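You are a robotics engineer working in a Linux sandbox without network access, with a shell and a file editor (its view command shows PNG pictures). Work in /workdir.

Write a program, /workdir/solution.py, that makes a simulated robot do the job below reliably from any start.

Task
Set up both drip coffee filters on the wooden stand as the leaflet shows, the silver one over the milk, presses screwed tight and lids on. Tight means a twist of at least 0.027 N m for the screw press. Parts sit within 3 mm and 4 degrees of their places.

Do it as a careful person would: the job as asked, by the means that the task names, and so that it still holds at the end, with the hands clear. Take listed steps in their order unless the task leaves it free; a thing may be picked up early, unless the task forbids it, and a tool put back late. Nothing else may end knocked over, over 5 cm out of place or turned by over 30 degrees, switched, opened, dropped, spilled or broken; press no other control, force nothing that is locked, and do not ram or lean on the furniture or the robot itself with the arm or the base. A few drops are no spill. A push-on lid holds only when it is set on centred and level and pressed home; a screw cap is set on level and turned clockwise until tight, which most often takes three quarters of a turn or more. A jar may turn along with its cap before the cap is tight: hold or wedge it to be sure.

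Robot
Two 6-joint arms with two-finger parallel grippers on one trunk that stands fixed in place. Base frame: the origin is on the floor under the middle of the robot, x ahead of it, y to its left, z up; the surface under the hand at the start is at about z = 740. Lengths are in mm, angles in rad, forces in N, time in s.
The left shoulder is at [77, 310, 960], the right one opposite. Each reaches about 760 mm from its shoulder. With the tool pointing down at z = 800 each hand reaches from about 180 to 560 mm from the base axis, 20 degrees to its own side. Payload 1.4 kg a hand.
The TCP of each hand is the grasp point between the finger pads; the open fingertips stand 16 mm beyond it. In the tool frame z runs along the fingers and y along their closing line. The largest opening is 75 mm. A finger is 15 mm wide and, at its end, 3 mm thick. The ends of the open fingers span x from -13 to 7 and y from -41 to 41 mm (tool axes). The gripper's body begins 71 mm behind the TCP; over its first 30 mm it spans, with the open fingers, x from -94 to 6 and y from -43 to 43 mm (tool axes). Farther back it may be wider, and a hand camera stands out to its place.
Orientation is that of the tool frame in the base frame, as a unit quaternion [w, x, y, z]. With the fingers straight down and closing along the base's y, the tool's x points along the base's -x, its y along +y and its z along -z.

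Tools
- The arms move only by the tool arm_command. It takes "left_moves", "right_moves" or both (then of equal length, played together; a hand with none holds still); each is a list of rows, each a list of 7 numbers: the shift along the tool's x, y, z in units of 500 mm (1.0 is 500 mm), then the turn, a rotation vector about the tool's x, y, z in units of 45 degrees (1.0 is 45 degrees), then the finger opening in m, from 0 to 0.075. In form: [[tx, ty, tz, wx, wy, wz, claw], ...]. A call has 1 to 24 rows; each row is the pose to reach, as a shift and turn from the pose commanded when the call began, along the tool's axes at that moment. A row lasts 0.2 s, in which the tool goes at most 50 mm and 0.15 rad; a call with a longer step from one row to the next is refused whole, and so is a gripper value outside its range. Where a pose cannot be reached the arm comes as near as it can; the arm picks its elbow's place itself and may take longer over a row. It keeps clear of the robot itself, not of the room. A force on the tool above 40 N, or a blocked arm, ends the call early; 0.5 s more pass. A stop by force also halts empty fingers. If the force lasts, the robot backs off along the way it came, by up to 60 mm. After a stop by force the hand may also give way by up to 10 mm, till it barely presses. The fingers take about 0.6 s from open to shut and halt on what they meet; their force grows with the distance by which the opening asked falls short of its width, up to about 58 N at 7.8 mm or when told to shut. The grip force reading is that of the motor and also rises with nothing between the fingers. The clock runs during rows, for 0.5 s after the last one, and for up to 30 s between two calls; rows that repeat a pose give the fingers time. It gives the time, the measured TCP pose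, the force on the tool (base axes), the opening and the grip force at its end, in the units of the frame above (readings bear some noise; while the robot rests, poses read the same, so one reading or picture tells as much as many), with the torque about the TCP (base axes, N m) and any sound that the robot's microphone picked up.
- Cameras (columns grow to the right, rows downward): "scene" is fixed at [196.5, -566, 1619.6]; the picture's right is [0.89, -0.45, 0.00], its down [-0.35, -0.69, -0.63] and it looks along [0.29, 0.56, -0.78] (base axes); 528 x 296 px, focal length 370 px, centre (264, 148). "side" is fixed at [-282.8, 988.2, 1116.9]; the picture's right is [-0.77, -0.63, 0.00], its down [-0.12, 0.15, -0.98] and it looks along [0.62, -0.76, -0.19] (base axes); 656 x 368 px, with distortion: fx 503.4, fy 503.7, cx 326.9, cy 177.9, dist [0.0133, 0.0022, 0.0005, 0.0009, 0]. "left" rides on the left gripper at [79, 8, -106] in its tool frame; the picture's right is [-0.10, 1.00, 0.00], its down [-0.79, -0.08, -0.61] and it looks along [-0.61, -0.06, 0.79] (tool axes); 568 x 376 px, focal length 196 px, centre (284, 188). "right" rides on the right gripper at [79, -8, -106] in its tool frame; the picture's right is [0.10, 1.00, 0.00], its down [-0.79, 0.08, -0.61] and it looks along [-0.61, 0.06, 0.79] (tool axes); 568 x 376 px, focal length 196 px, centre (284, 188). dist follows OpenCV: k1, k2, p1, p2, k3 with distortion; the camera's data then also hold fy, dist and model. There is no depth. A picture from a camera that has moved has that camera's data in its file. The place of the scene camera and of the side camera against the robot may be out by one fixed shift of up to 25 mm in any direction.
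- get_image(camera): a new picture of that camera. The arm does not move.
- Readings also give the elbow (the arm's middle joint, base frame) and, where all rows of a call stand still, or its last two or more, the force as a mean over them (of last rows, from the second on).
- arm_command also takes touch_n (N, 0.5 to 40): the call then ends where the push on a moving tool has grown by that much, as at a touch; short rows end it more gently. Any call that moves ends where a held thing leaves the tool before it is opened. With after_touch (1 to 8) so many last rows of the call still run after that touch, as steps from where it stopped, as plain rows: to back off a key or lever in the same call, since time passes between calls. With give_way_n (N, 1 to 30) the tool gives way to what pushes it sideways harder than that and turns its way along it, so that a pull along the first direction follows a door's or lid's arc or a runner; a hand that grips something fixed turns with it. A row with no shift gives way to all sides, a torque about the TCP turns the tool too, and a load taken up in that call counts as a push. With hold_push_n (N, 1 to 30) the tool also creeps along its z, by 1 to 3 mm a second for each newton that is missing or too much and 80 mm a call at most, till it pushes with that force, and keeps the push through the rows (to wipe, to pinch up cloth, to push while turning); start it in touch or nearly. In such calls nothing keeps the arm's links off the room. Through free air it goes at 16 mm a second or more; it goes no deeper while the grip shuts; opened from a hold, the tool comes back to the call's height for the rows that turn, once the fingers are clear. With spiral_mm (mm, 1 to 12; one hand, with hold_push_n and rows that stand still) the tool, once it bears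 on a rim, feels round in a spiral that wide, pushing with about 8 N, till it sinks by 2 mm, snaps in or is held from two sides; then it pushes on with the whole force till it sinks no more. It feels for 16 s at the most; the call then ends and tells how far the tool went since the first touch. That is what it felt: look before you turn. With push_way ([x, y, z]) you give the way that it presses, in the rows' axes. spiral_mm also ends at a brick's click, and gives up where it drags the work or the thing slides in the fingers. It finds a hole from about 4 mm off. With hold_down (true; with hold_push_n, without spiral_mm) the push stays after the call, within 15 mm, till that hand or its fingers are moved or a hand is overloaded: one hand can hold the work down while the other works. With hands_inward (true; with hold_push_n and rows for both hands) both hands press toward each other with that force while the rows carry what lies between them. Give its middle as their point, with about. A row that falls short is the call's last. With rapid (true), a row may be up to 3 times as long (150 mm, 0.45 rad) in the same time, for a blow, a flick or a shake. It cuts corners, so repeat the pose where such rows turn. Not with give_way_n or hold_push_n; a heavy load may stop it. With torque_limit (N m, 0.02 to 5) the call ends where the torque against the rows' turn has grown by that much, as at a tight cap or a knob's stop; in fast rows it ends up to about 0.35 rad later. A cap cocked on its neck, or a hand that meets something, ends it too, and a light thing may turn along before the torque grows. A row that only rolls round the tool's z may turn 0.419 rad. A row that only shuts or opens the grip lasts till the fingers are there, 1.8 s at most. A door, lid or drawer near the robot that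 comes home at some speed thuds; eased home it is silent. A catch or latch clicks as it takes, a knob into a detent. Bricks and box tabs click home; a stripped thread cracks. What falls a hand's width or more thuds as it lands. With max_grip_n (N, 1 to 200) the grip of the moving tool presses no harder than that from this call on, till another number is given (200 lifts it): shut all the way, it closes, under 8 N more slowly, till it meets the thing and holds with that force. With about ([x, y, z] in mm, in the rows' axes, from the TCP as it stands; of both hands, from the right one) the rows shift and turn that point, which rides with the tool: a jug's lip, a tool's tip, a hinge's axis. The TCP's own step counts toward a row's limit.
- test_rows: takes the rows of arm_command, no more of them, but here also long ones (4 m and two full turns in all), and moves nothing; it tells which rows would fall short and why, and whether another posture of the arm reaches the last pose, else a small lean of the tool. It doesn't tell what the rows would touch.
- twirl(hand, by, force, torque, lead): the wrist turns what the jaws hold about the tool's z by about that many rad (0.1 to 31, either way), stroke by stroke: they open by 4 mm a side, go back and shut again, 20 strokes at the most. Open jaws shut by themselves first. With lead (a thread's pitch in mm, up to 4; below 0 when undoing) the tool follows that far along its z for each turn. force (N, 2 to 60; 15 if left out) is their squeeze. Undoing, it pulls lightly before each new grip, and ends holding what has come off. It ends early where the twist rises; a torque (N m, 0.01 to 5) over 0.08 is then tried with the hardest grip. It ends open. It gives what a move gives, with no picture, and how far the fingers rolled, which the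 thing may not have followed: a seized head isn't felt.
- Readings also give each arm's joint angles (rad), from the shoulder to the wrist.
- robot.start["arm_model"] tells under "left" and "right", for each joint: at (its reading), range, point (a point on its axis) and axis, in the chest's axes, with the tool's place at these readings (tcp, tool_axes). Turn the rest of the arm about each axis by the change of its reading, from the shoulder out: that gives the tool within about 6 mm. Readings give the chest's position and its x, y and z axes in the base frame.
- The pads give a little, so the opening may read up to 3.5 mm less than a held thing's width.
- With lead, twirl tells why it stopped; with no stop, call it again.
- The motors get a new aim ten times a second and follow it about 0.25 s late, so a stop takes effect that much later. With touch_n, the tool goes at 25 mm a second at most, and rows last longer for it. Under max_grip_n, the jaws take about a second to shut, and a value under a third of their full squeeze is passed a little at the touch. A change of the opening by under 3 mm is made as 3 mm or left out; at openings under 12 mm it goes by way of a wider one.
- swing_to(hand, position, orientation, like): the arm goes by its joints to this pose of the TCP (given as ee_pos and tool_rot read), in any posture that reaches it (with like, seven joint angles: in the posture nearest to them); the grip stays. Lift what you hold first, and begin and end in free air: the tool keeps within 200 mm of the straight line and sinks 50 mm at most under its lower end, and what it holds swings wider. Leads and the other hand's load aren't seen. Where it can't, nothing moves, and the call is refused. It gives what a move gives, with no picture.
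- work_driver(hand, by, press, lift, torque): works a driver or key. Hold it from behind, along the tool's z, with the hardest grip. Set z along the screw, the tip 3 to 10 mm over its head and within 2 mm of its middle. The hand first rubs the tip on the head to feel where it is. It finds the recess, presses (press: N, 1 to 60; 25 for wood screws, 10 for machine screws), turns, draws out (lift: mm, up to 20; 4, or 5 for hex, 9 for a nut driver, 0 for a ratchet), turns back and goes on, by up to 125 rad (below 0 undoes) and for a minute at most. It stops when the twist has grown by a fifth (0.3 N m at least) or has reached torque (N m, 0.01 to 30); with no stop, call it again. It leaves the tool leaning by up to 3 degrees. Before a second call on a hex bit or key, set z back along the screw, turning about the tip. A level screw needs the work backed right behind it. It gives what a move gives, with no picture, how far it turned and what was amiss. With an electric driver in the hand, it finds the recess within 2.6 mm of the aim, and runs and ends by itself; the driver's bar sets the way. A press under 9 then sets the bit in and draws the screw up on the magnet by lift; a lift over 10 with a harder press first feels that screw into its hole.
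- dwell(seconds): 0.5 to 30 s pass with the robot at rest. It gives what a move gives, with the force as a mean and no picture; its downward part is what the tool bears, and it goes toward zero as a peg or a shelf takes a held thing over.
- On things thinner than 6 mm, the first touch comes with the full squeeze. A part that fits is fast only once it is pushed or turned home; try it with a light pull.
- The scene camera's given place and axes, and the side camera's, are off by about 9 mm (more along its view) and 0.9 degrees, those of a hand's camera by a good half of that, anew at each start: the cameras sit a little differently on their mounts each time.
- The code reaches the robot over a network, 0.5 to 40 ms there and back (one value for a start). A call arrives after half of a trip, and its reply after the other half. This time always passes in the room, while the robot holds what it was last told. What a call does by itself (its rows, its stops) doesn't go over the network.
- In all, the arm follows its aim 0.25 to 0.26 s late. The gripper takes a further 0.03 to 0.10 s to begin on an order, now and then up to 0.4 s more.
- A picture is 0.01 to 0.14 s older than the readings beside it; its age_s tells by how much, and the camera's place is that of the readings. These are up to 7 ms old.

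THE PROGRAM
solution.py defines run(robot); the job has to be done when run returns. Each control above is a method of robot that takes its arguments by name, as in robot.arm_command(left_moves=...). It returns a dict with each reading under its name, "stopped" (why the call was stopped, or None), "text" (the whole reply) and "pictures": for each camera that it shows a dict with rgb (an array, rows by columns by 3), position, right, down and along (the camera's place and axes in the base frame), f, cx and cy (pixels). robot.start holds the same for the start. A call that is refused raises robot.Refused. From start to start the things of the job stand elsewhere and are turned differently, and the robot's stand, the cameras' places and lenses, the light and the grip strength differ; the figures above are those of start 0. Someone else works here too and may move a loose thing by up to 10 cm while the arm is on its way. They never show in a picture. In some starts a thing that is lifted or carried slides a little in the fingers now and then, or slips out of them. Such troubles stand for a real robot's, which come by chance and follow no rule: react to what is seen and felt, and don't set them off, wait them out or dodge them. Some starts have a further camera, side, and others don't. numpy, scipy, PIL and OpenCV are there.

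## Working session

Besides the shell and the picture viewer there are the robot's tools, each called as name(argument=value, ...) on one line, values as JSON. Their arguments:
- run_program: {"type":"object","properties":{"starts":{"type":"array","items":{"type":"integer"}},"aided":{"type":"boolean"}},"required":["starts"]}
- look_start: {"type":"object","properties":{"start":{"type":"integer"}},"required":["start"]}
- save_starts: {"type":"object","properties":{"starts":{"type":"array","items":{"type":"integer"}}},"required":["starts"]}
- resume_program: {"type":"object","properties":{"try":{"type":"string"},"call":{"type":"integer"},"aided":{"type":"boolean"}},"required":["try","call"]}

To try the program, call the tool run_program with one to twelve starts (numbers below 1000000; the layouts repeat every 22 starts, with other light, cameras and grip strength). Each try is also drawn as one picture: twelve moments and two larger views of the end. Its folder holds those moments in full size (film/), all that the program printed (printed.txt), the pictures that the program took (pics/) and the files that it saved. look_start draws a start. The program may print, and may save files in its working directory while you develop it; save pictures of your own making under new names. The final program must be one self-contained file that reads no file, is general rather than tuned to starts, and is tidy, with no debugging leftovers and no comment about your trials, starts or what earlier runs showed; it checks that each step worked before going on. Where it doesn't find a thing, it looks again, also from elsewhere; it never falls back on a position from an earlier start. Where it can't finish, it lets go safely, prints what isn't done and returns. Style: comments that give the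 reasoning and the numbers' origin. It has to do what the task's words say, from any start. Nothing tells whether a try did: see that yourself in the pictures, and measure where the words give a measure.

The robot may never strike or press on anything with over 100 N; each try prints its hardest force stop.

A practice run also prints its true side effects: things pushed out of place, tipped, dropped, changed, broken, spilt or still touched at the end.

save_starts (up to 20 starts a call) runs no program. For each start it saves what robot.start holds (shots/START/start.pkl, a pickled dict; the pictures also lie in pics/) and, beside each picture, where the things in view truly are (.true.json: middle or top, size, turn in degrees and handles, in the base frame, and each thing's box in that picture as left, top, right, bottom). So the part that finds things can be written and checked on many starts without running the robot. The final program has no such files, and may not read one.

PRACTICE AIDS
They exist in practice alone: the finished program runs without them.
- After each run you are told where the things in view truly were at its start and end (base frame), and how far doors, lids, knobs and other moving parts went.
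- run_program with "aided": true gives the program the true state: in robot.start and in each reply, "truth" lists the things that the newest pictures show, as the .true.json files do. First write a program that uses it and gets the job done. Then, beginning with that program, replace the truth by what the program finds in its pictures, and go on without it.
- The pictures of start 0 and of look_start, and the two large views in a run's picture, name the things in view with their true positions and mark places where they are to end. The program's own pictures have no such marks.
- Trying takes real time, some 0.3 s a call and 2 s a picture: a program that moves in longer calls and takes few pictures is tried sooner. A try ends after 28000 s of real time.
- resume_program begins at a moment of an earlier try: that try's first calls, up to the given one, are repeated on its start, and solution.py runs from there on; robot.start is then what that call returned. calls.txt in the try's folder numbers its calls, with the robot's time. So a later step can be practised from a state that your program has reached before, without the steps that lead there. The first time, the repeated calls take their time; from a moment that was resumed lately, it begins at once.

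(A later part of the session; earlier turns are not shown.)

```bash
cd /workdir && wc -l src/*.py && sed -n 1,330p src/g_job.py
```

```text
   165 src/a_geometry.py
   304 src/b_things.py
   301 src/c_vision.py
   187 src/d_arm.py
   236 src/e_finding.py
   162 src/f_planning.py
   697 src/g_job.py
  2052 total


# ---------------------------------------------------------------------------------------------------------------------
# The job
# ---------------------------------------------------------------------------------------------------------------------

# The leaflet's order.
LEVELS = (GLASS, SAUCER, CHAMBER, PRESS, LID)
# The left hand's poses for looking round (x, y, z, yaw, tilt); the right one mirrors them. The first five cover its
# half of the table. The rest see the middle with the wrist turned every way, which tells its three errors apart.
SURVEY = np.array([(400, 330, 960, 0, 25), (380, 530, 950, 0, 22), (440, 420, 920, -25, 25), (500, 320, 920, 0, 35),
                   (430, 330, 910, 5, 10), (440, 170, 920, 30, 25), (470, 200, 920, -5, 35), (390, 140, 910, -50, 15),
                   (470, 70, 920, -10, 42), (400, 170, 940, -75, 25)])
# If something is missing, the round is made again from nearer the robot, and then from higher up and farther out.
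SURVEY_SHIFTS = [(0, 0, 0, 0, 0), (-110, 20, 0, 0, -10), (-30, 40, 30, -10, -5)]
# Over ten times the weight of a glass, and just over the third of the full squeeze under which the jaws overshoot.
SQUEEZE = 22.0
# How far a held part is likely to lie from where it was gripped, along and round its own axes (ahead, across, up).
# The pads fix it across, but let it slide along them and swing about them.
HOLD_SPREAD = np.array([1.5, 1, 3, 0.01, 0.08, 0])
# Where to aim a part, ahead of and beside its seat, for the first go and for each further one. Distance is seen worse
# than direction, and a hand that touches down slides forward, so the first aims are a little short.
AIMS = np.array([(-0.6, 0), (-2, 0), (1.2, 0), (-0.6, 1.2), (-0.6, -1.2), (3, 0), (-3.5, 0)])
# Tight is 0.027 N m; the reading is noisy, so more is asked. Under a push of 10 N the stack's own friction holds about
# 0.065 N m, so it stays put till then.
TWIST = 0.045
PUSH = 10.0
# A press takes six turns and sinks 4.8 mm. A twist counts only after about half of either, as a cocked thread jams too.
LEAST_TURNS, LEAST_SINK, MOST_TURNS = 3, 2.0, 12
# Of the 3 mm that a part may be off, 1.2 are kept for the pictures' error. A slide ends about 1 mm off its aim.
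CENTRED = 1.8
MOST_SLIDES = 8
# The job has 12 steps; setbacks and putting parts down in between add to them.
MOST_STEPS = 40
MOST_SETBACKS = 10


class Job:
    def __init__(self, robot):
        self.robot = robot
        # A picture with nothing in it can leave a fit without a solution, which counts as one more setback.
        self.mishaps = Trouble, robot.Refused, ArithmeticError, LookupError, ValueError, cv2.error
        self.arms = [Arm(robot, name) for name in ("left", "right")]
        self.stand, self.clutter = None, []
        self.parts = [Part(f"{colour} filter's {shape.name}", shape)
                      for shape in LEVELS for colour in ("silver", "red")]
        for index, part in enumerate(self.parts):
            # The leaflet has the silver filter on the left. Press and lid both rest in the chamber.
            part.side = 1 - 2 * (index % 2)
            if part.shape is not GLASS:
                part.below = self.parts[index - (4 if part.shape is LID else 2)]

    # --- What is where

    def things(self, but=None):
        return [thing for thing in (self.stand, *self.parts) if thing and thing is not but]

    def obstacles(self, part=None, at=None):
        """All that the hand must keep off, which the part in work and the stack that stands at this place are not."""
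        return BODY + self.clutter + [thing for thing in self.things(part) if at is None or thing is self.stand
                                      or norm((thing.position - at)[:2]) > 30]

    def stack(self, side):
        return [part for part in self.parts if part.seated and part.side == side]

    def seat(self, part):
        """Where the part's foot belongs: in the part below, up to 0.5 mm toward the recess so play won't add up."""
        recess = self.stand.recess(part.side)
        if part.below is None:
            return recess
        under = part.below.position
        aside = (recess - under) * [1, 1, 0]
        return under + aside * min(0.5, 0.5 / (norm(aside) + 1e-6)) + UP * part.shape.rise

    def to_do(self):
        """The parts that aren't done, in the leaflet's order. Of each pair the far one goes first, while it is free."""
        undone = [part for part in self.parts if not part.seated or (part.shape is PRESS and not part.tight)]
        far = 1 if self.stand is None or self.stand.turn[0, 0] > 0 else -1
        return sorted(undone, key=lambda part: (LEVELS.index(part.kind), part.side != far))

    # --- Getting about. Speeds are in mm a row: about 30 in the open, 10 near things, 5 into a seat.

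    def park(self, but=None):
        for arm in self.arms:
            if arm is not but and not arm.parked:
                arm.trim = np.zeros(6)
                arm.move(*route(arm, arm.rest, self.obstacles(arm.held)), speed=32)

    def travel(self, arm, goal, opening=None):
        """Only one arm is over the table at a time. A part is carried more slowly, as milk may slop."""
        self.park(but=arm)
        arm.trim = np.zeros(6)
        stops = route(arm, goal, self.obstacles(arm.held))
        arm.opening = arm.opening if opening is None else opening
        arm.move(*stops, speed=22 if arm.held else 32)

    # --- Looking round

    def look_round(self, shift):
        """Pictures of the table by both hands, from 50 mm above all that stands on it."""
        lowest, views = max(part.position[2] + part.shape.height for part in self.parts) + 50, []
        self.park()
        for arm in self.arms:
            own, arm.opening = [], OPEN
            with contextlib.suppress(self.robot.Refused):
                arm.start_afresh()
            for x, y, z, yaw, tilt in SURVEY + shift:
                pose = np.array([x, y * arm.side, max(z, lowest)]), facing(yaw * arm.side, tilt)
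                if arm.reaches(pose):
                    arm.move(pose)
                    own.append(arm.look())
            arm.move(arm.rest)
            if not arm.mount_shift.any():
                own.insert(0, View(arm, self.robot.start["pictures"][arm.name], OPEN))
                fit_camera_mount(own)
            views += own
        return views

    def find_stand(self, views, hands):
        """Make sure of the stand, or else search for it. What stands on it is then looked for at its new place."""
        if self.stand:
            self.stand.loosen([4, 4, 0, 0, 0, 0.02])
            fit(views, [self.stand], (4, 3, 2), self.parts, also=views)
            note("stand", round(self.stand.agreement, 2))
            if self.stand.agreement > 0.55:
                return True
        stand = calibrate(views, hands)
        if stand is None:
            return False
        # Side 1 is the left one, or once work has begun, the one that was.
        if stand.turn[:, 0] @ (self.stand.turn[:, 0] if self.stand else [0, 1, 0]) < 0:
            stand.put(stand.position, rot(UP * np.pi) @ stand.turn, [20, 20, 0, 0, 0, 0.1])
        self.stand, self.clutter = stand, find_trug(views)
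        for part in self.parts:
            if part.seated:
                part.put(self.seat(part), np.eye(3))
        return True

    def survey(self):
        """Find the stand, see what stands on it, and find all other parts. The first time, calibrate the arms too."""
        first, shifts = self.stand is None, list(SURVEY_SHIFTS)
        hands, views = self.arms if first else [], self.look_round(shifts.pop(0))
        while not self.find_stand(views, hands):
            if not shifts:
                raise Missing("the stand wasn't found")
            views += self.look_round(shifts.pop(0))
        for part in self.parts:
            part.shape, part.askew = part.kind, False
        self.inspect_stacks()
        missing = [part for part in self.parts if not part.seated]
        placed = [part for part in self.parts if part.seated or part.askew]
        # The recesses look like parts, so the stand is blanked out at first, and searched only if something is missing.
        missing = find_parts(views, missing, self.stand, [self.stand, *placed], self.clutter, fallen=not first)
        while missing and shifts:
            views += self.look_round(shifts.pop(0))
            known = [part for part in self.parts if part not in missing]
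            missing = find_parts(views, missing, self.stand, known, self.clutter, fallen=True)
        # What is still missing may be hidden by a part that is taken before it, so the work goes on till it is due.
        for part in self.parts:
            part.found = part not in missing
        # Last, refine all together. What stands flat on a board is held to that, which pins down the arms' heights.
        placed = [part for part in self.parts if part.seated or part.askew]
        loose = [part for part in self.parts if part.found and part not in placed]
        for part in loose:
            if part.lean < 5 and abs(part.position[2] - BOARD) < 4:
                part.put([*part.position[:2], BOARD], np.eye(3), [5, 5, 0.5, 0.002, 0.002, 0])
        fit(views, [self.stand, *loose], (3, 2), placed, also=hands + views)
        note("surveyed", self)

    def close_look(self, arm, view):
        """Ready a view for finding the arm's errors near this pose, beginning from the last ones."""
        view.error = Unknown(2 * VIEW_SPREAD)
        view.error.value += arm.trim
        view.update()
        return view

    def sight(self, arm, part, views, prior):
        """Look at a part that the hand is coming up to, and trim the arm's readings to match."""
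        view, others = self.close_look(arm, arm.look()), self.things(part)
        views.append(view)
        register(view, [part], others, [view])
        last = part.position, part.turn
        part.put(*prior, [2, 2, 1.5, 0.03, 0.03, 0])
        part.start_at(*last)
        fit(views, [part], (3, 2, 2), others, also=views)
        arm.trim = view.error.value + view.q - arm.q
        # Only the newest picture can tell that it is still there. Close up, the fingers shade it, so less is asked.
        fit([view], [part], (2,), others, still=True)
        note("sight", arm, part)
        if part.agreement < (0.45 if len(views) == 1 else 0.35):
            raise Lost(f"the {part.name} isn't where it was")

    def measure_hold(self, arm, view):
        """See how the part sits in the hand."""
        def in_view(foot, axis):
            return view.position + view.tool @ foot, view.tool @ upright(axis)

        part, (foot, axis) = arm.held, arm.hold
        if not arm.grips(part.shape):
            raise Trouble(f"the {part.name} has left the hand")
        others, finds = [part.below] if part.below and part.below.seated else [], []
        # The part may have slid or swung between the pads, so the search widens till it fits well. A wider one also
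        # finds look-alikes that fit up to about 0.12 better, so it has to beat the first by a margin.
        for search, margin in (("as it was", 0), ("slid", 0.1), ("swung", 0.15)):
            part.put(*in_view(*arm.grasp), HOLD_SPREAD * (3 if margin else 1), part.shape.grip_height)
            part.start_at(*in_view(foot, axis))
            if search == "slid":
                register(view, [part], others, [part], span=18)
            if search == "swung":
                # Up to 35 degrees about the pads, and down as far as they can still hold it.
                moves = grid(np.arange(-0.6, 0.61, 0.05), np.arange(-6, 30, 2), np.arange(-8, 9, 2))
                holds = [(PAD + turn @ (foot - PAD - axis * slide) + [ahead, 0, 0], turn @ axis)
                         for swing, slide, ahead in moves for turn in [rot([0, swing, 0])]]
                feet, axes = np.swapaxes(holds, 0, 1) @ view.tool.T
                part.start_at(*in_view(*holds[likeness([view], part.shape, view.position + feet, axes, 1.2).argmax()]))
            fit([view], [part], (3, 2, 2) if margin else (4, 3, 2, 2), others)
            finds.append((part.agreement, margin, part.position, part.turn))
            if part.agreement > 0.72:
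                break
        part.agreement, moved, position, turn = max(finds, key=lambda find: find[0] - find[1])
        part.put(position, turn)
        note("hold", arm, part)
        if part.agreement < 0.4:
            raise Trouble(f"the {part.name} isn't to be seen in the hand")
        arm.hold = (part.position - view.position) @ view.tool, part.axis @ view.tool
        arm.grasp = arm.hold if moved else arm.grasp
        view.in_hand = [copy.copy(part)]

    def sight_stack(self, arm, view, side, newcomers=()):
        """Fit what stands on this side of the stand, and trim the arm's readings to match."""
        # A press is down in its chamber, where it shows too little.
        stack = [part for part in self.stack(side) if part.shape is not PRESS]
        self.close_look(arm, view)
        self.stand.loosen(np.zeros(6))
        for part in stack:
            part.loosen([1, 1, 0, 0, 0, 0])
        seen = [self.stand, *stack, *newcomers]
        others = [thing for thing in self.things(arm.held) if thing not in seen]
        register(view, seen, others, [view])
        if len(stack) > 1 and not newcomers:
            # Each part has 1.5 mm of play in the one below, and the top one's adds up.
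            stack[-1].loosen([2.5, 2.5, 0, 0, 0, 0])
            register(view, stack[-1:], others + seen[:-1], stack[-1:], span=7)
        fit([view], seen, (3, 2, 2), others, also=[view])
        arm.trim = view.error.value + view.q - arm.q
        top = (stack or [self.stand])[-1]
        if max(thing.agreement for thing in (top, *newcomers)) < 0.4:
            raise Lost(f"the {top.name} isn't where it was")

    def measure_stack(self, lid):
        """The level ways from a lid and from its chamber to the axis of their recess.

        A picture tells these well only across its line of sight, and only with much of the stand in it. So both hands
        look, tipped by just 20 degrees and with their fingertips 25 mm over the lids, and one fit takes both pictures."""
        recess, views = self.stand.recess(lid.side), []
        for arm in sorted(self.arms, key=lambda arm: arm.parked):
            yaw = arm.bearing(recess)
            poses = [(lid.position + rot(UP * np.radians(yaw)) @ [-back, 0, 66], facing(yaw, 20))
                     for back in range(40, 301, 20)]
            self.travel(arm, next((pose for pose in poses if arm.reaches(pose, margin=0.15)), poses[0]), OPEN)
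            views.append(arm.look())
            self.sight_stack(arm, views[-1], lid.side)
        stack = [part for part in self.stack(lid.side) if part.shape is not PRESS]
        for part in stack:
            part.loosen([2, 2, 0, 0, 0, 0])
        fit(views, [self.stand, *stack], (2, 2), [part for part in self.parts if part not in stack], also=views)
        return np.array([(recess - part.position) * [1, 1, 0] for part in (lid, lid.below)])

    def sight_seat(self, arm):
        """Look at the held part and the stack under it. Gives the way from the part's foot to its seat."""
        part, view = arm.held, arm.look()
        self.measure_hold(arm, view)
        self.sight_stack(arm, view, part.side)
        part.put(view.position + view.tool @ arm.hold[0], leaning(view.tool @ arm.hold[1]))
        note("seat", arm, part, self.seat(part) - part.position, [self.stand, *self.stack(part.side)])
        return self.seat(part) - part.position

    def sight_press(self, arm, press):
        """Look how deep the press sits in its chamber. Tells whether it shows, which in the hand's shade it may not."""
        height = press.position[2]
        press.put([*press.below.position[:2], height], np.eye(3))
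        view = arm.look()
        self.sight_stack(arm, view, press.side)
        press.put([*press.below.position[:2], height], np.eye(3), [0.3, 0.3, 1.5, 0, 0, 0])
        fit([view], [press], (3, 2, 2), [press.below])
        note("press", arm, press)
        # The chamber's shiny inside alone agrees with a press by up to about 0.5.
        shows = press.agreement >= 0.52
        if not shows:
            press.put([*press.below.position[:2], height], np.eye(3))
        return shows

    def sits_right(self, arm, part):
        """Look at a part on its seat. Tells whether it is home; raises Lost if it isn't there at all."""
        view, shape = arm.look(), part.shape
        part.put(self.seat(part), np.eye(3), [2, 2, 3, 0.08, 0.08, 0])
        self.sight_stack(arm, view, part.side, [part])
        note("seated", arm, part, self.seat(part) - part.position, [self.stand, *self.stack(part.side), part])
        least = shape.plain
        for span in (10, 30):
            if part.agreement < least:
                # It may lie on the rim. Among so many poses a bare stack scores up to 0.67, so a find has to beat that.
                poses = poses_round(shape, self.seat(part) + UP * shape.entry / 2, LEANS, span)
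                settle_on([view], part, *poses, [])
                least = 0.7
                note("askew", arm, part, self.seat(part) - part.position, [part])
        if part.agreement < least:
            raise Lost(f"the {part.name} isn't on its seat")
        # On a rim a part is 6 mm too high, or with one edge on it, leans by over 5 degrees. A press stands loose and
        # askew till it is screwed, and then sinks.
        way, (rise, lean) = self.seat(part) - part.position, (7, 9) if shape is PRESS else (3.6, 3.5)
        if abs(way[2]) > rise or norm(way[:2]) > 5 or part.lean > lean:
            return False
        part.put([*part.position[:2], self.seat(part)[2]], np.eye(3))
        return True

    def inspect(self, part):
        """Look at a part's seat from up to three sides. Tells whether the part is there, be it home or askew."""
        seat, obstacles, looks = self.seat(part), self.obstacles(), []
        for arm, tilt, aside in itertools.product(self.arms, (15, 30, 45), (-30, 0, 30)):
            pose = backed(stance(planned_hold(part.shape, tilt), seat, UP, arm.bearing(seat) + aside), 75)
            cost = strain(arm, [pose], hand_balls(OPEN), obstacles) + abs(tilt - 25) / 10 + abs(aside) / 100
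            looks.append((cost + arm.parked, arm, pose))
        found, part.seated = None, False
        for cost, arm, pose in sorted(looks, key=lambda look: look[0])[:3]:
            if np.isfinite(cost) and not part.seated:
                self.travel(arm, pose, OPEN)
                try:
                    part.seated = self.sits_right(arm, part)
                    found = part.position, part.turn
```

```bash
cd /workdir && sed -n 330,720p src/g_job.py
```

```text
                    found = part.position, part.turn
                except Lost:
                    part.put(seat, np.eye(3))
        if found:
            part.put(*found)
        part.askew = bool(found) and not part.seated
        return bool(found)

    def inspect_stacks(self):
        """Go down each stack to the first part that is there, home or askew. It vouches for those under it."""
        for side in (1, -1):
            for part in reversed(self.parts):
                if part.side == side and part.may_be_seated and not part.tight and self.inspect(part):
                    break

    # --- Planning

    def ways(self, part, foot, axis, tilts, hover):
        """For each arm and each tilt of the hold, the strain and the yaw of having the part there."""
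        obstacles, ways = self.obstacles(part, foot), {}
        for arm, tilt in itertools.product(self.arms, tilts):
            cost, yaw = best_heading(arm, part.shape, planned_hold(part.shape, tilt), foot, axis, obstacles, hover)
            # Where there is a choice, another go is made with another hold.
            ways[arm, tilt] = cost + sum(arm is used and abs(tilt - was) < 10 for used, was in part.ways_tried), yaw
        return ways

    def free_spot(self, part, holds, axes, most=100, drop=0):
        """The easiest foot and axis, drop mm over the table, at which each arm can have the part in its hold, or None.

        The strip between the robot and the boards is bare and in easy reach. The strain has to stay under most."""
        places, obstacles = grid(np.arange(300, 391, 30), np.arange(-240, 241, 40), [TABLE]), self.obstacles(part)
        for obstacle in obstacles:
            # Room for the part and a finger, and for what is dropped, room to roll.
            places = places[obstacle.distance(places + 10 * UP) > 55 + 2 * drop]
        best = None
        for place, axis in itertools.product(places + UP * drop, axes):
            foot, cost = part.shape.foot(place, axis), norm(place - part.position) / 200
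            for arm, hold in holds:
                cost += best_heading(arm, part.shape, hold, foot, axis, obstacles, 20)[0] if cost < most else 0
            if cost < most:
                best, most = (foot, axis), cost
        note("spot", round(most, 1), best)
        return best

    def plan(self, part):
        """The arm, the tilt and the yaw to take the part with, and where to put it down if not on its seat."""
        takes = self.ways(part, part.position, part.axis, ALL_TILTS if part.lies else TILTS, 20)
        gives = self.ways(part, self.seat(part), UP, TILTS, part.shape.entry + 15)
        # Setting in is the finer work, so it counts half as much again. A second grip is worth one tight spot.
        both = {way: takes[way][0] + 1.5 * gives[way][0] for way in gives}
        take, give, direct = (min(costs, key=costs.get) for costs in (takes, gives, both))
        note("plan", part.name, [(round(c, 1), w[0].name, w[1]) for c, w in ((both[direct], direct), (takes[take][0], take), (gives[give][0], give))])
        if both[direct] > takes[take][0] + 1.5 * gives[give][0] + 8:
            # Stand it where it can be taken anew. If no hold does for that, first lay it so that one does.
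            takers = [way for way in sorted(takes, key=takes.get) if takes[way][0] < takes[take][0] + 12]
            options = [(way, give, [UP]) for way in takers if abs(way[1]) <= TILTS[-1]]
            options += [(way, (way[0], RIGHTING), LYING[::3]) for way in takers if part.lies]
            for most, (way, then, axes) in itertools.product((20, 50), options):
                holds = [(arm, planned_hold(part.shape, tilt)) for arm, tilt in (way, then)]
                spot = self.free_spot(part, holds, axes, most)
                if spot:
                    return *way, takes[way][1], spot
        if not np.isfinite(both[direct]):
            raise Trouble(f"no hand can bring the {part.name} to its seat")
        return *direct, takes[direct][1], None

    def plan_toppling(self, part):
        """The same for a fallen part that is let go on its edge, so as to topple the right way up."""
        tilts, axes = TOPPLING[part.shape]
        takes = self.ways(part, part.position, part.axis, tilts, 20)
        for most, (arm, tilt) in itertools.product((20, 50), sorted(takes, key=takes.get)):
            cost, yaw = takes[arm, tilt]
            spot = cost < most and self.free_spot(part, [(arm, planned_hold(part.shape, tilt))], axes, most, drop=20)
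            if spot:
                return arm, tilt, yaw, spot
        raise Trouble(f"no hand can turn the {part.name} the right way up")

    # --- Moving parts

    def pick(self, arm, part, tilt, yaw):
        """Look at the part from 75 and from 22 mm, grip it once the pads are seen to be right, and lift it."""
        def grasp(shift=0):
            return stance(hold, part.position + shift, part.axis, yaw)

        shape, views, prior = part.shape, [], (part.position, part.turn)
        hold, aside = planned_hold(shape, tilt), np.zeros(3)
        self.travel(arm, backed(grasp(), 75), shape.opening)
        self.sight(arm, part, views, prior)
        arm.move(backed(grasp(), 22), speed=15)
        self.sight(arm, part, views, prior)
        for _ in range(5):
            arm.move(grasp(aside), speed=8)
            self.sight(arm, part, views, prior)
            miss = arm.pose[0] - grasp()[0]
            note("grasp miss", miss)
            if abs(miss @ part.axis) < shape.leeway[1] and norm(np.cross(miss, part.axis)) < shape.leeway[0]:
                break
            # Friction swallows a small correction, so back off and come again, aiming off by most of the miss.
            aside = np.clip(aside - 0.6 * miss, -4, 4)
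            arm.move(backed(grasp(), 8), speed=8)
        else:
            raise Trouble(f"the fingers didn't come to the {part.name}")
        position, tool = arm.pose
        arm.grip(0, max_grip_n=SQUEEZE)
        note("width", arm.read("grip_width"), arm.read("gripper_force"))
        if not arm.grips(shape):
            raise Trouble(f"the {part.name} isn't between the pads")
        # The jaws have drawn it to their middle.
        arm.held = part
        arm.hold = arm.grasp = ((part.position - position) @ tool) * [1, 0, 1], part.axis @ tool
        arm.move(raised(arm.pose, 20), speed=8, lift=shape.weight)
        self.measure_hold(arm, arm.look())

    def place(self, arm):
        """Line the held part up 4 mm over the rim, lower it, and check that it has gone in; else try another aim."""
        def over(height, aim=0):
            return stance(arm.hold, self.seat(part) + aim + UP * height, UP, yaw)

        part, shape, seat = arm.held, arm.held.shape, self.seat(arm.held)
        cost, yaw = best_heading(arm, shape, arm.hold, seat, UP, self.obstacles(part, seat), shape.entry + 15)
        if not np.isfinite(cost):
            raise Trouble(f"held as it is, the {part.name} can't be brought to its seat")
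        # A press has far to go, so it is checked 8 mm under the rim.
        rest = shape.entry - 8 if shape is PRESS else 0
        self.travel(arm, over(shape.entry + 26))
        self.sight_seat(arm)
        for aim in AIMS @ rot(UP * np.radians(yaw))[:, :2].T:
            arm.move(over(shape.entry + 4, aim), speed=6)
            way = self.sight_seat(arm) + aim
            # The wrist's finest step is about 1 mm; over 5 mm it would tip the part too much.
            for _ in range(6):
                if 1.0 < norm(way[:2]) < 5:
                    arm.nudge(part.position, way)
                    way = self.sight_seat(arm) + aim
            # Lower it only within its play, and 2.5 mm too far, which the soft arm turns into a push of 1 to 3 N.
            if norm(way[:2]) < 1.6:
                position, tool = goal = raised(arm.pose, way[2] + rest - 2.5)
                arm.move(goal, speed=4, free=False)
                felt = (arm.pose[0] - position + (arm.pose[1] - tool) @ arm.hold[0])[2] - 2.5
                way = self.sight_seat(arm)
                note("felt", round(felt, 1))
                # Both the joints and the picture have to say that it is nearer to its seat than to the rim.
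                if max(felt, -way[2] - rest) < min(shape.entry, 8) / 2 + 0.3:
                    if rest:
                        arm.move(over(-1), speed=5, free=False)
                    return
            arm.move(raised(arm.pose, shape.entry + 10 + way[2]), speed=6)
        raise Trouble(f"the {part.name} didn't go into its seat")

    def let_go(self, arm):
        arm.lift = 0.0
        arm.grip(arm.held.shape.opening)
        arm.held = None
        arm.move(backed(arm.pose, 15), backed(arm.pose, 70), speed=12)

    def set_down(self, arm, foot, axis):
        """Put the held part down at a free spot, going 3 mm too far so that it surely rests."""
        part = arm.held
        cost, yaw = best_heading(arm, part.shape, arm.hold, foot, axis, self.obstacles(part), 20)
        if not np.isfinite(cost):
            raise Trouble(f"held as it is, the {part.name} can't be set down there")
        self.travel(arm, stance(arm.hold, foot + 25 * UP, axis, yaw))
        self.measure_hold(arm, arm.look())
        arm.move(stance(arm.hold, foot - 3 * UP, axis, yaw), speed=6, free=False)
        part.put(foot, leaning(axis))
        self.let_go(arm)

    def set_in(self, part):
        """Bring a part to its seat, or if no hand can do that in one go, to a spot from which one can."""
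        if not part.found:
            raise Missing(f"the {part.name} wasn't found")
        part.places_tried.append(part.middle)
        topples = part.shape in TOPPLING
        arm, tilt, yaw, spot = self.plan_toppling(part) if topples else self.plan(part)
        part.ways_tried.append((arm, tilt))
        part.may_be_seated = part.askew
        self.pick(arm, part, tilt, yaw)
        part.may_be_seated, part.tight = spot is None, False
        if spot:
            self.set_down(arm, *spot)
            if topples:
                self.survey()
            return
        self.place(arm)
        self.let_go(arm)
        with contextlib.suppress(Lost):
            part.seated = self.sits_right(arm, part)
        if not part.seated and not (self.inspect(part) and part.seated):
            raise Trouble(f"the {part.name} doesn't sit right")
        if part.shape is LID:
            self.centre(part)

    def slide(self, lid, way):
        """Close the jaws on the lid's knob a little off its middle, which slides it along their closing line."""
        obstacles, options = self.obstacles(lid, lid.position), []
        for arm, aside, tilt in itertools.product(self.arms, range(-80, 81, 10), range(15, 51, 5)):
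            pose = stance(planned_hold(LID, tilt), lid.position + way, UP, arm.bearing(lid.position) + aside)
            # Of the easy poses, take one whose closing line runs along the way.
            cost = strain(arm, [pose, backed(pose, 60)], hand_balls(LID.opening), obstacles)
            options.append((cost + abs(tilt - 25) / 15 + abs(aside) / 60 - 20 * (pose[1][:, 1] @ unit(way)) ** 2,
                            arm, pose))
        cost, arm, pose = min(options, key=lambda option: option[0])
        if not np.isfinite(cost):
            return
        across = pose[1][:, 1]
        self.travel(arm, backed(pose, 60), LID.opening)
        self.sight_stack(arm, arm.look(), lid.side)
        arm.move(backed(pose, 15), pose, speed=10)
        for _ in range(6):
            # From so close by too little of the stand is in view, so the way counts from the lid.
            self.sight_stack(arm, arm.look(), lid.side)
            pad = arm.pose[0] + arm.pose[1] @ PAD
            miss = (lid.position + way - pad) @ across
            note("jaws", arm.name, way[:2], round(way @ across, 1), round(miss, 1), across[:2].round(2).tolist(), round(cost, 1))
            if abs(miss) < 0.7:
                break
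            arm.nudge(pad, across * miss)
        arm.grip(0, max_grip_n=SQUEEZE)
        arm.grip(LID.opening)
        arm.move(backed(arm.pose, 15), backed(arm.pose, 60), speed=12)

    def centre(self, lid):
        """Turning and setting in drive each part to the edge of its play, up to 6 mm in all, so slide the stack back."""
        for _ in range(MOST_SLIDES):
            ways = self.measure_stack(lid)
            note("centre", lid, ways)
            if norm(ways).max() < CENTRED:
                return
            # The chamber follows once the lid has used up its 1.5 mm of play, so let them end to either side of the axis.
            self.slide(lid, ways[0] + unit(ways[1]) * np.clip(norm(ways[1]) - 0.75, 0, 0.75))

    # --- Screwing. The hand can't point straight down this far out, so it swings round the knob on a cone, at about
    # 7 degrees a row, which keeps under a row's 0.15 rad.

    def stroke(self, arm, press, angle, push):
        """Bear down on the gripped knob and turn it clockwise. Tells whether the twist rose as at a tight thread."""
        start, firm = arm.pose, False
        arm.follow([start] * 3, lift=-push, free=False)
        try:
            arm.follow([about(start, press.position, -angle * share) for share in eased(int(angle / 7) + 3)],
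                       free=False, torque_limit=TWIST)
        except Stopped as stop:
            if "torque" not in str(stop):
                raise
            firm = True
        note("stroke", arm, press, firm)
        # After a stop the hand gives way upward by some mm and takes the chamber along, so set that down again.
        ease = about(start, press.position, swung(start, arm.pose)) if firm else arm.pose
        arm.follow([ease] * 2, lift=0.0, free=False)
        return firm

    def screw(self, press):
        """Turn the press stroke by stroke till the twist stops two strokes in a row."""
        def grasp(aside=0.0):
            return stance(planned_hold(PRESS, tilt), press.position, UP, yaw + aside)

        # A wide stroke saves grips, up to 150 degrees; a hand tipped by over 40 degrees would cock the press.
        obstacles = self.obstacles(press, press.position)
        options = [(*widest_stroke(arm, tilt, press.position, obstacles), tilt, arm)
                   for arm in self.arms for tilt in range(10, 51, 5)]
        angle, yaw, tilt, arm = max(options, key=lambda option: min(option[0], 150) / (1 + (option[2] / 42) ** 4))
        angle, yaw = min(angle, 150), yaw - angle / 2
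        note("screw", angle, yaw, tilt, arm.name)
        if angle < 25:
            raise Trouble(f"there is no room to turn the {press.name}")
        self.travel(arm, backed(grasp(), 40), PRESS.opening)
        seen = self.sight_press(arm, press)
        arm.move(backed(grasp(), 15), speed=10)
        if not (self.sight_press(arm, press) or seen):
            raise Lost(f"the {press.name} isn't to be seen in its chamber")
        arm.move(grasp(), speed=6)
        stops, misses, turns_made, depths = 0, 0, 0.0, []
        for _ in range(int(MOST_TURNS * 360 / angle)):
            # A short swing back would end at an unsure height, so after a stop the stroke goes on from where it is.
            left = swung(grasp(), arm.pose) + angle / 2
            if not stops or left < max(30, 0.4 * angle):
                shares = eased(int((angle - left) / 7) + 3)
                arm.follow([grasp(left - angle / 2 + (angle - left) * share) for share in shares])
                left = angle
            self.sight_press(arm, press)
            depths.append(self.seat(press)[2] - press.position[2])
            note("knob miss", (arm.pose[0] - grasp(left - angle / 2)[0]) @ rot(UP * np.radians(yaw + left - angle / 2)))
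            arm.grip(0, max_grip_n=SQUEEZE)
            if arm.grips(PRESS):
                # Two turns past the usual six, it is the stack that turns, so bear down harder.
                stops = stops + 1 if self.stroke(arm, press, left, PUSH if turns_made < 8 else 1.4 * PUSH) else 0
                turns_made += 0 if stops else left / 360
            else:
                stops, misses = 0, misses + 1
            arm.grip(PRESS.opening)
            if misses > 2:
                raise Trouble(f"the {press.name} isn't between the pads")
            press.tight = stops >= 2 and (max(depths[-3:]) > LEAST_SINK or turns_made > LEAST_TURNS)
            if press.tight:
                break
        arm.move(backed(arm.pose, 15), backed(arm.pose, 40), speed=10)
        arm.move(backed(grasp(), 40), speed=25)
        if not press.tight:
            raise Trouble(f"the {press.name} doesn't get tight")

    # --- The whole

    def free_hand(self, arm):
        """Set down what the hand still holds, or open it, and draw it clear."""
        part = arm.held
        if part and arm.grips(part.shape):
            arm.move(raised(arm.pose, part.shape.entry + 10), speed=8, lift=part.shape.weight)
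            holds = [(arm, arm.hold)]
            spot = self.free_spot(part, holds, [UP]) or self.free_spot(part, holds, LYING[::3])
            if spot is None:
                raise Trouble(f"there is no room to set the {part.name} down")
            self.set_down(arm, *spot)
            part.may_be_seated = False
            return
        arm.held, arm.lift = None, 0.0
        if arm.opening == 0:
            arm.grip(min(arm.read("grip_width") + 10, OPEN))
        if clearances([arm.pose], hand_balls(arm.opening), self.obstacles())[0] < 25:
            arm.move(backed(arm.pose, 15), backed(arm.pose, 50), speed=12)

    def work(self):
        """Take the next step till none is left. After a setback, free the hands and look at everything anew."""
        sure, setbacks = False, 0
        for _ in range(MOST_STEPS):
            try:
                if not sure:
                    for arm in self.arms:
                        self.free_hand(arm)
                    self.survey()
                    sure = True
                if not self.to_do():
                    self.inspect_stacks()
                    if self.to_do():
                        raise Trouble("a stack isn't as it was left")
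                    return
                part = self.to_do()[0]
                if part.seated:
                    self.screw(part)
                else:
                    self.set_in(part)
            except self.mishaps as trouble:
                print(f"Setback: {trouble}.")
                note("SETBACK", trouble)
                # What is missing has been searched for from three rounds of places, so three such searches will do.
                sure, setbacks = False, setbacks + (4 if isinstance(trouble, Missing) else 1)
                if setbacks > MOST_SETBACKS:
                    return

    def retire(self):
        """Leave both hands empty and at rest, with three goes for each."""
        for arm, other in (self.arms, self.arms[::-1]):
            for _ in range(3):
                try:
                    self.free_hand(arm)
                    self.park(but=other)
                    break
                except self.mishaps as trouble:
                    print(f"While clearing the hands: {trouble}.")


def run(robot):
    job = Job(robot)
    job.work()
    job.retire()
    for part in job.to_do():
        print(f"Not done: the {part.name} isn't {'tight' if part.seated else 'in its place'}.")
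    if not job.to_do():
        print("Both filters are set up.")
```

```bash
cd /workdir && cmp solution.py solution_034.py && cat src/c_vision.py
```

```text
# ---------------------------------------------------------------------------------------------------------------------
# Fitting outlines to pictures
# ---------------------------------------------------------------------------------------------------------------------

# How far an arm is likely to lie from its readings for good: its three big joints (rad), its wrist's three (the given
# 2 to 6 degrees), the place of its shoulder (mm), the place (mm) and the turn (rad) of its camera once that is fitted
# to the fingers, and the lean of its footing (rad).
ARM_SPREAD = [0.006] * 3 + [0.05] * 3 + [15] * 3 + [0.5] * 3 + [0.006] * 3 + [0.015] * 2
# How far each joint may lie off on top of that in one picture, where one step of its encoder is 1.75 mrad.
VIEW_SPREAD = np.array([0.003, 0.002, 0.002, 0.003, 0.003, 0.003])


def camera_of(picture):
    """The camera's place and axes as the readings have them."""
    axes = np.array([picture["right"], picture["down"], picture["along"]], float)
    return np.array(picture["position"], float), nearest_rotation(axes.T)


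def sample(image, pixels):
    """The image's values between its pixels."""
    flat = (pixels.reshape(-1, 2) - 0.5).astype(np.float32)
    # remap takes at most 32767 rows or columns, so the list is folded.
    padded = np.vstack([flat, np.zeros((256 - len(flat) % 256, 2), np.float32)]).reshape(-1, 256, 2)
    values = cv2.remap(image, padded, None, cv2.INTER_LINEAR, borderMode=cv2.BORDER_REPLICATE)
    return values.reshape(padded.shape[0] * 256, -1)[:len(flat)].reshape(pixels.shape[:-1] + (values[0, 0].size,))


class Hand:
    """How one arm and its camera truly lie against their readings."""

    def __init__(self, start, name):
        self.name, self.chain = name, Chain(start, name)
        self.side = 1 if name == "left" else -1
        position, tool = self.chain.forward(np.array(start["arm_model"][name]["at"])[JOINTS])[:2]
        eye, look = camera_of(start["pictures"][name])
        self.mount = (eye - position) @ tool, tool.T @ look
        self.mount_shift = np.zeros(3)
        self.error = Unknown(ARM_SPREAD)
        self.play = np.zeros(6)  # how far each link lags behind its motor

    def footing(self):
        """The turn and the shift of the whole arm."""
        turn, shoulder = rot([*self.error.value[15:], 0]), self.chain.points[0]
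        return turn, self.error.value[6:9] + shoulder - turn @ shoulder

    def forward(self, q):
        turn, shift = self.footing()
        position, tool, points, axes = self.chain.forward(q + self.error.value[:6])
        return turn @ position + shift, turn @ tool, points @ turn.T + shift, axes @ turn.T

    def inverse(self, position, tool, **limits):
        turn, shift = self.footing()
        return self.chain.inverse((position - shift) @ turn, turn.T @ tool, **limits) - self.error.value[:6]

    def camera(self, position, tool):
        shift, turn = self.mount_shift + self.error.value[9:12], rot(self.error.value[12:15])
        return position + tool @ (self.mount[0] + shift), tool @ turn @ self.mount[1]


class View:
    """One picture by a hand's camera, with the pose that the hand truly had for it."""

    def __init__(self, hand, picture, opening):
        self.hand, self.opening = hand, opening
        self.focal, self.centre = picture["f"], np.array([picture["cx"], picture["cy"]])
        self.image = cv2.GaussianBlur(picture["rgb"].astype(np.float32), (0, 0), 0.6)
        eye, look = camera_of(picture)
        tool = look @ hand.mount[1].T
        self.q = hand.chain.inverse(eye - tool @ hand.mount[0], tool) + hand.play
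        self.error = Unknown(VIEW_SPREAD)
        self.in_hand = []
        self.update()
        self.mask_hand()

    def update(self):
        """Work out the poses of hand and camera, and how they move with each error, from the errors as they stand."""
        self.position, self.tool, points, axes = self.hand.forward(self.q + self.error.value)
        self.eye, self.look = self.hand.camera(self.position, self.tool)
        self.joint_twists = turns(points, axes)
        self.hand_twists = np.vstack([self.joint_twists, slides(np.eye(3)), slides(self.tool.T),
                                      turns(self.eye, self.tool.T), turns(points[0], np.eye(3)[:2])])

    def mask_hand(self):
        """Mark the pixels that the hand leaves free, keeping 3 away from it and from the picture's border."""
        self.free, self.field = np.ones(self.image.shape[:2], np.uint8), None
        for hull in (PALM_HULL, on_finger(FINGER_HULL, 1, self.opening), on_finger(FINGER_HULL, -1, self.opening)):
            pixels = self.project(self.position + hull @ self.tool.T)[0]
            cv2.fillConvexPoly(self.free, cv2.convexHull(pixels.astype(np.int32)), 0)
        self.free = cv2.erode(self.free, np.ones((7, 7), np.uint8), borderValue=0)

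    def project(self, points):
        """The points' pixels and depths."""
        local = (points - self.eye) @ self.look
        depth = np.maximum(local[..., 2], 1)
        return local[..., :2] / depth[..., None] * self.focal + self.centre, depth

    def ground(self, pixels, height):
        """The points at this height that the pixels show."""
        rays = np.hstack([(pixels - self.centre) / self.focal, np.ones((len(pixels), 1))]) @ self.look.T
        return self.eye + rays * ((height - self.eye[2]) / np.minimum(rays[:, 2], -1e-6))[:, None]

    def shows(self, pixels):
        index = np.clip(pixels, 0, np.array(self.free.shape[::-1]) - 1).astype(int)
        return self.free[index[..., 1], index[..., 0]] > 0

    def colours(self, points):
        """The colour at each point, and whether the picture shows it."""
        pixels = self.project(points)[0]
        return sample(self.image, pixels), self.shows(pixels)

    def normals(self, points, tangents):
        """The pixels of an edge's points, and the picture's direction across the edge there."""
        pixels = self.project(points)[0]
        along = unit(self.project(points + 0.1 * tangents)[0] - pixels)
        return pixels, along[..., ::-1] * [1, -1]

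    def find_edges(self, pixels, normals, reach):
        """Along each normal, the edge that is both strong and near, and its weight: a half at 8 grey levels."""
        steps = np.arange(-reach - 1, reach + 1.1, 0.5)
        lines = pixels[:, None] + normals[:, None] * steps[:, None]
        profile = sum(sample(self.image, lines + normals[:, None, ::-1] * [k, -k]) for k in (-1, 0, 1)) / 3
        slope = norm(profile[:, 2:] - profile[:, :-2])
        before, here, after, steps = slope[:, :-2], slope[:, 1:-1], slope[:, 2:], steps[2:-2]
        merit = ((here > before) & (here >= after)) * np.sqrt(here) * np.exp(-(steps / reach) ** 2)
        best = np.arange(len(pixels)), merit.argmax(1)
        # A parabola through the peak and its neighbours places it between the steps.
        bend = np.minimum(before[best] - 2 * here[best] + after[best], -1e-6)
        offset = steps[best[1]] + 0.25 * (before[best] - after[best]) / bend
        strength = np.where(merit[best] > 0, here[best], 0)
        return pixels + normals * np.where(strength > 0, offset, 0)[:, None], strength ** 2 / (strength ** 2 + 8 ** 2)

    def directions(self, blur, blanked):
        """For each pixel the direction of the edge near it, as a doubled angle scaled by how sure it is, and the mask.

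        Edges of any contrast well over the grain (6 grey levels a pixel) count alike, so glass does as well as paint.
        """
        if self.field is None:
            across, down = (cv2.Sobel(self.image, cv2.CV_32F, *way, scale=1 / 8) for way in ((1, 0), (0, 1)))
            xx, yy, xy = (across * across).sum(2), (down * down).sum(2), (across * down).sum(2)
            sure = self.free / (xx + yy + 6 ** 2)
            self.field = np.dstack([(yy - xx) * sure, -2 * xy * sure, self.free])
        field = self.field.copy()
        for thing in blanked:
            pixels, depth = self.project(thing.edges(self.eye, 8)[0])
            if depth.min() > 20:
                hull = cv2.convexHull(pixels.astype(np.int32))
                cv2.fillConvexPoly(field, hull, 0)
                cv2.polylines(field, [hull], True, 0, 3)
        return cv2.GaussianBlur(field, (0, 0), blur)

    def misfit(self, points, targets, normals):
        """By how many pixels each point misses its edge, and how that changes with a twist of the point."""
        pixels, depth = self.project(points)
        inward = -((pixels - self.centre) * normals).sum(1, keepdims=True)
        pull = np.hstack([normals * self.focal, inward]) @ self.look.T / depth[:, None]
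        return ((pixels - targets) * normals).sum(1), np.hstack([pull, np.cross(points, pull)])


def visible(view, thing, others):
    """The outline that the view can show, a point every 3.5 pixels: in the thing's axes, as pixels, and the normals."""
    points, tangents = thing.edges(view.eye, 3.5 * norm(view.eye - thing.position) / view.focal)
    pixels, normals = view.normals(points, tangents)
    keep = view.shows(pixels)
    for other in [*others, *view.in_hand]:
        if keep.any() and other.may_hide(view.eye, thing):
            keep &= ~other.hides(view.eye, points)
    return (points[keep] - thing.position) @ thing.turn, pixels[keep], normals[keep]


def match(view, thing, others, reach):
    """Pair the points of the thing's outline with edges up to reach pixels aside."""
    local, pixels, normals = visible(view, thing, others)
    targets, weights = view.find_edges(pixels, normals, reach)
    return local, targets, normals, weights


def adjust(matches, owners, scales):
    """One Gauss-Newton step on the errors of these things, views and hands for each of the scales.

    An edge that misses by over scale pixels counts less and less. Neighbouring points err alike, so each is trusted
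    only to twice the scale, or 2 pixels."""
    unknowns = [owner.error for owner in owners]
    ends = np.cumsum([len(unknown.value) for unknown in unknowns])
    where = {owner: np.arange(end - len(owner.error.value), end) for owner, end in zip(owners, ends)}
    stiffness = 1 / np.maximum(np.concatenate([unknown.spread for unknown in unknowns]), 1e-5) ** 2
    for scale in scales:
        normal = np.diag(stiffness)
        gradient = stiffness * np.concatenate([unknown.value for unknown in unknowns])
        for view, thing, local, targets, normals, weights in matches:
            miss, wrench = view.misfit(thing.position + local @ thing.turn.T, targets, normals)
            weights = weights / (1 + (miss / scale) ** 2) / (2 * min(scale, 1)) ** 2
            moves = {thing: thing.twists(), view: -view.joint_twists, view.hand: -view.hand_twists}
            index = np.concatenate([where[owner] for owner in moves if owner in where])
            jacobian = wrench @ np.vstack([moves[owner] for owner in moves if owner in where]).T
            normal[np.ix_(index, index)] += (jacobian.T * weights) @ jacobian
            gradient[index] += jacobian.T @ (weights * miss)
        step = np.linalg.solve(normal, -gradient)
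        for owner in owners:
            owner.error.value += step[where[owner]]
        for view in {found[0] for found in matches}:
            view.update()


def fit(views, things, reaches, others=(), also=(), still=False):
    """Draw the things' outlines onto the pictures' edges, looking fewer pixels aside each round, and rate the result.

    The others may hide them. The views and hands named in also are refined along. With still, nothing moves."""
    for reach in reaches:
        matches = [(view, thing, *match(view, thing, [*things, *others], reach)) for view in views for thing in things]
        matches = [found for found in matches if len(found[2])]
        adjust(matches, [*things, *also], [0.2 + reach / 6] * (0 if still else 3))
    hits = {thing: [] for thing in things}
    for view, thing, local, targets, normals, weights in matches:
        miss = view.misfit(thing.position + local @ thing.turn.T, targets, normals)[0]
        hits[thing].extend(weights * np.exp(-miss ** 2 / 2))
    for thing in things:
        thing.agreement = np.mean(hits[thing] or [0.0])


def alike(seen, normals):
    """1 where a sure edge of the picture runs square to these normals, -1 where it runs along them."""
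    return seen[..., 0] * (normals[:, 1] ** 2 - normals[:, 0] ** 2) - 2 * seen[..., 1] * normals.prod(1)


def register(view, things, others, owners, span=14):
    """Slide the things' whole outline by up to span pixels to where it fits best, and let the owners' errors follow.

    A rim has look-alikes a few pixels away, which would catch a search that begins edge by edge."""
    outlines = [visible(view, thing, [*things, *others]) for thing in things]
    pixels, normals = (np.vstack([found[k] for found in outlines]) for k in (1, 2))
    shifts = grid(*[np.arange(-span, span + 1.0)] * 2)
    seen = sample(view.directions(1.0, ()), pixels + shifts[:, None])
    # Points that crowd share their weight, or else a rim seen edge-on would cling to any straight line behind it.
    weights = 1 / np.exp(-(norm(pixels[:, None] - pixels) / 4) ** 2).sum(1)
    # Of two fits that are alike, the nearer is the likelier: 10 pixels cost 5 % of a full score.
    scores = alike(seen, normals) @ weights - 0.05 * weights.sum() * (norm(shifts) / 10) ** 2
    shift = shifts[scores.argmax()]
    adjust([(view, thing, local, pixels + shift, normals, np.ones(len(local)))
            for thing, (local, pixels, normals) in zip(things, outlines)], owners, (30, 30))


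def likeness(views, shape, positions, axes, blur, blanked=()):
    """For each of many poses, how well the pictures' edges run along the shape's: about 0 by chance, 1 at best."""
    total = np.zeros((2, len(positions), len(outline(shape, 100, 10))))
    for view in views:
        frames, distances = toward(view.eye, positions, axes)
        field, pixel = view.directions(blur, blanked), norm(view.eye - positions.mean(0)) / view.focal
        pieces = outline(shape, max(np.median(distances), 50), max(4 * pixel, 5))
        local = np.vstack(pieces).astype(np.float32)
        means = np.repeat(np.diag([1 / len(piece) for piece in pieces]), [len(piece) for piece in pieces], 0)
        to_camera = (frames.transpose(0, 2, 1) @ view.look).astype(np.float32)
        origins = ((positions - view.eye) @ view.look).astype(np.float32)
        # A thousand poses at a time keep the arrays small.
        for some in (slice(first, first + 1000) for first in range(0, len(positions), 1000)):
            points, tangents = local[:, :3] @ to_camera[some] + origins[some, None], local[:, 3:] @ to_camera[some]
            flat = points[..., :2] / np.maximum(points[..., 2:], 1)
            seen = sample(field, flat * np.float32(view.focal) + view.centre.astype(np.float32))
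            if shape is TOPPLED:
                # With its foot toward the camera, a press hides its stem and its knob behind its disc.
                eyes = (view.eye - positions[some])[:, None] @ frames[some]
                crossings = local[:, :3] + (eyes - local[:, :3]) * local[:, 2:3] / (local[:, 2:3] - eyes[..., 2:])
                seen[(eyes[..., 2] < 0) & (local[:, 2] > 2) & (norm(crossings) < shape.radius)] = 0
            # Squaring a complex number doubles its angle.
            along = (tangents[..., :2] - flat * tangents[..., 2:]).view(np.complex64)[..., 0]
            doubled = along * along / (abs(along) ** 2 + 1e-9)
            agrees = seen[..., 0] * doubled.real + seen[..., 1] * doubled.imag
            total[:, some] += np.array([agrees, seen[..., 2]]) @ means
    # A piece that few views show counts less. Each counts by the roots of its score and of its length, so that one
    # long straight edge can't carry a shape.
    weights = total[1] + 0.1 * len(views)
    scores = np.maximum(total[0] / weights, 0)
    weights *= np.sqrt([len(piece) for piece in pieces])
    return (np.sqrt(scores) * weights).sum(1) / weights.sum(1)


def fit_camera_mount(views):
    """Shift the camera on its mount till the fingers lie where these pictures, all with one opening, have them."""
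    # The fingers are dark in every picture and the background in few, so each pixel's second brightest parts them.
    merged = copy.copy(views[0])
    merged.image = np.sort([view.image.max(2) for view in views], 0)[-2]
    edges = finger_edges(merged.opening)
    points, tangents = merged.position + edges[:, :3] @ merged.tool.T, edges[:, 3:] @ merged.tool.T

    def contrast(shift):
        pixels, normals = merged.normals(points - merged.tool @ shift, tangents)
        return abs(sample(merged.image, pixels + 2 * normals) - sample(merged.image, pixels - 2 * normals)).sum()

    # The camera sits about 5 mm off, and more along its view; 18 mm each way covers that three times over.
    shift = max(grid(*[np.arange(-18, 19, 3.0)] * 3), key=contrast)
    for reach in (5, 3, 2, 2):
        pixels, normals = merged.normals(points - merged.tool @ shift, tangents)
        targets, weights = merged.find_edges(pixels, normals, reach)
        miss, wrench = merged.misfit(points - merged.tool @ shift, targets, normals)
        weights = np.sqrt(weights / (1 + (miss / (reach / 4)) ** 2))
        shift += np.linalg.lstsq(wrench[:, :3] @ merged.tool * weights[:, None], miss * weights, rcond=None)[0]
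    merged.hand.mount_shift = shift
    for view in views:
        view.update()
        view.mask_hand()
```

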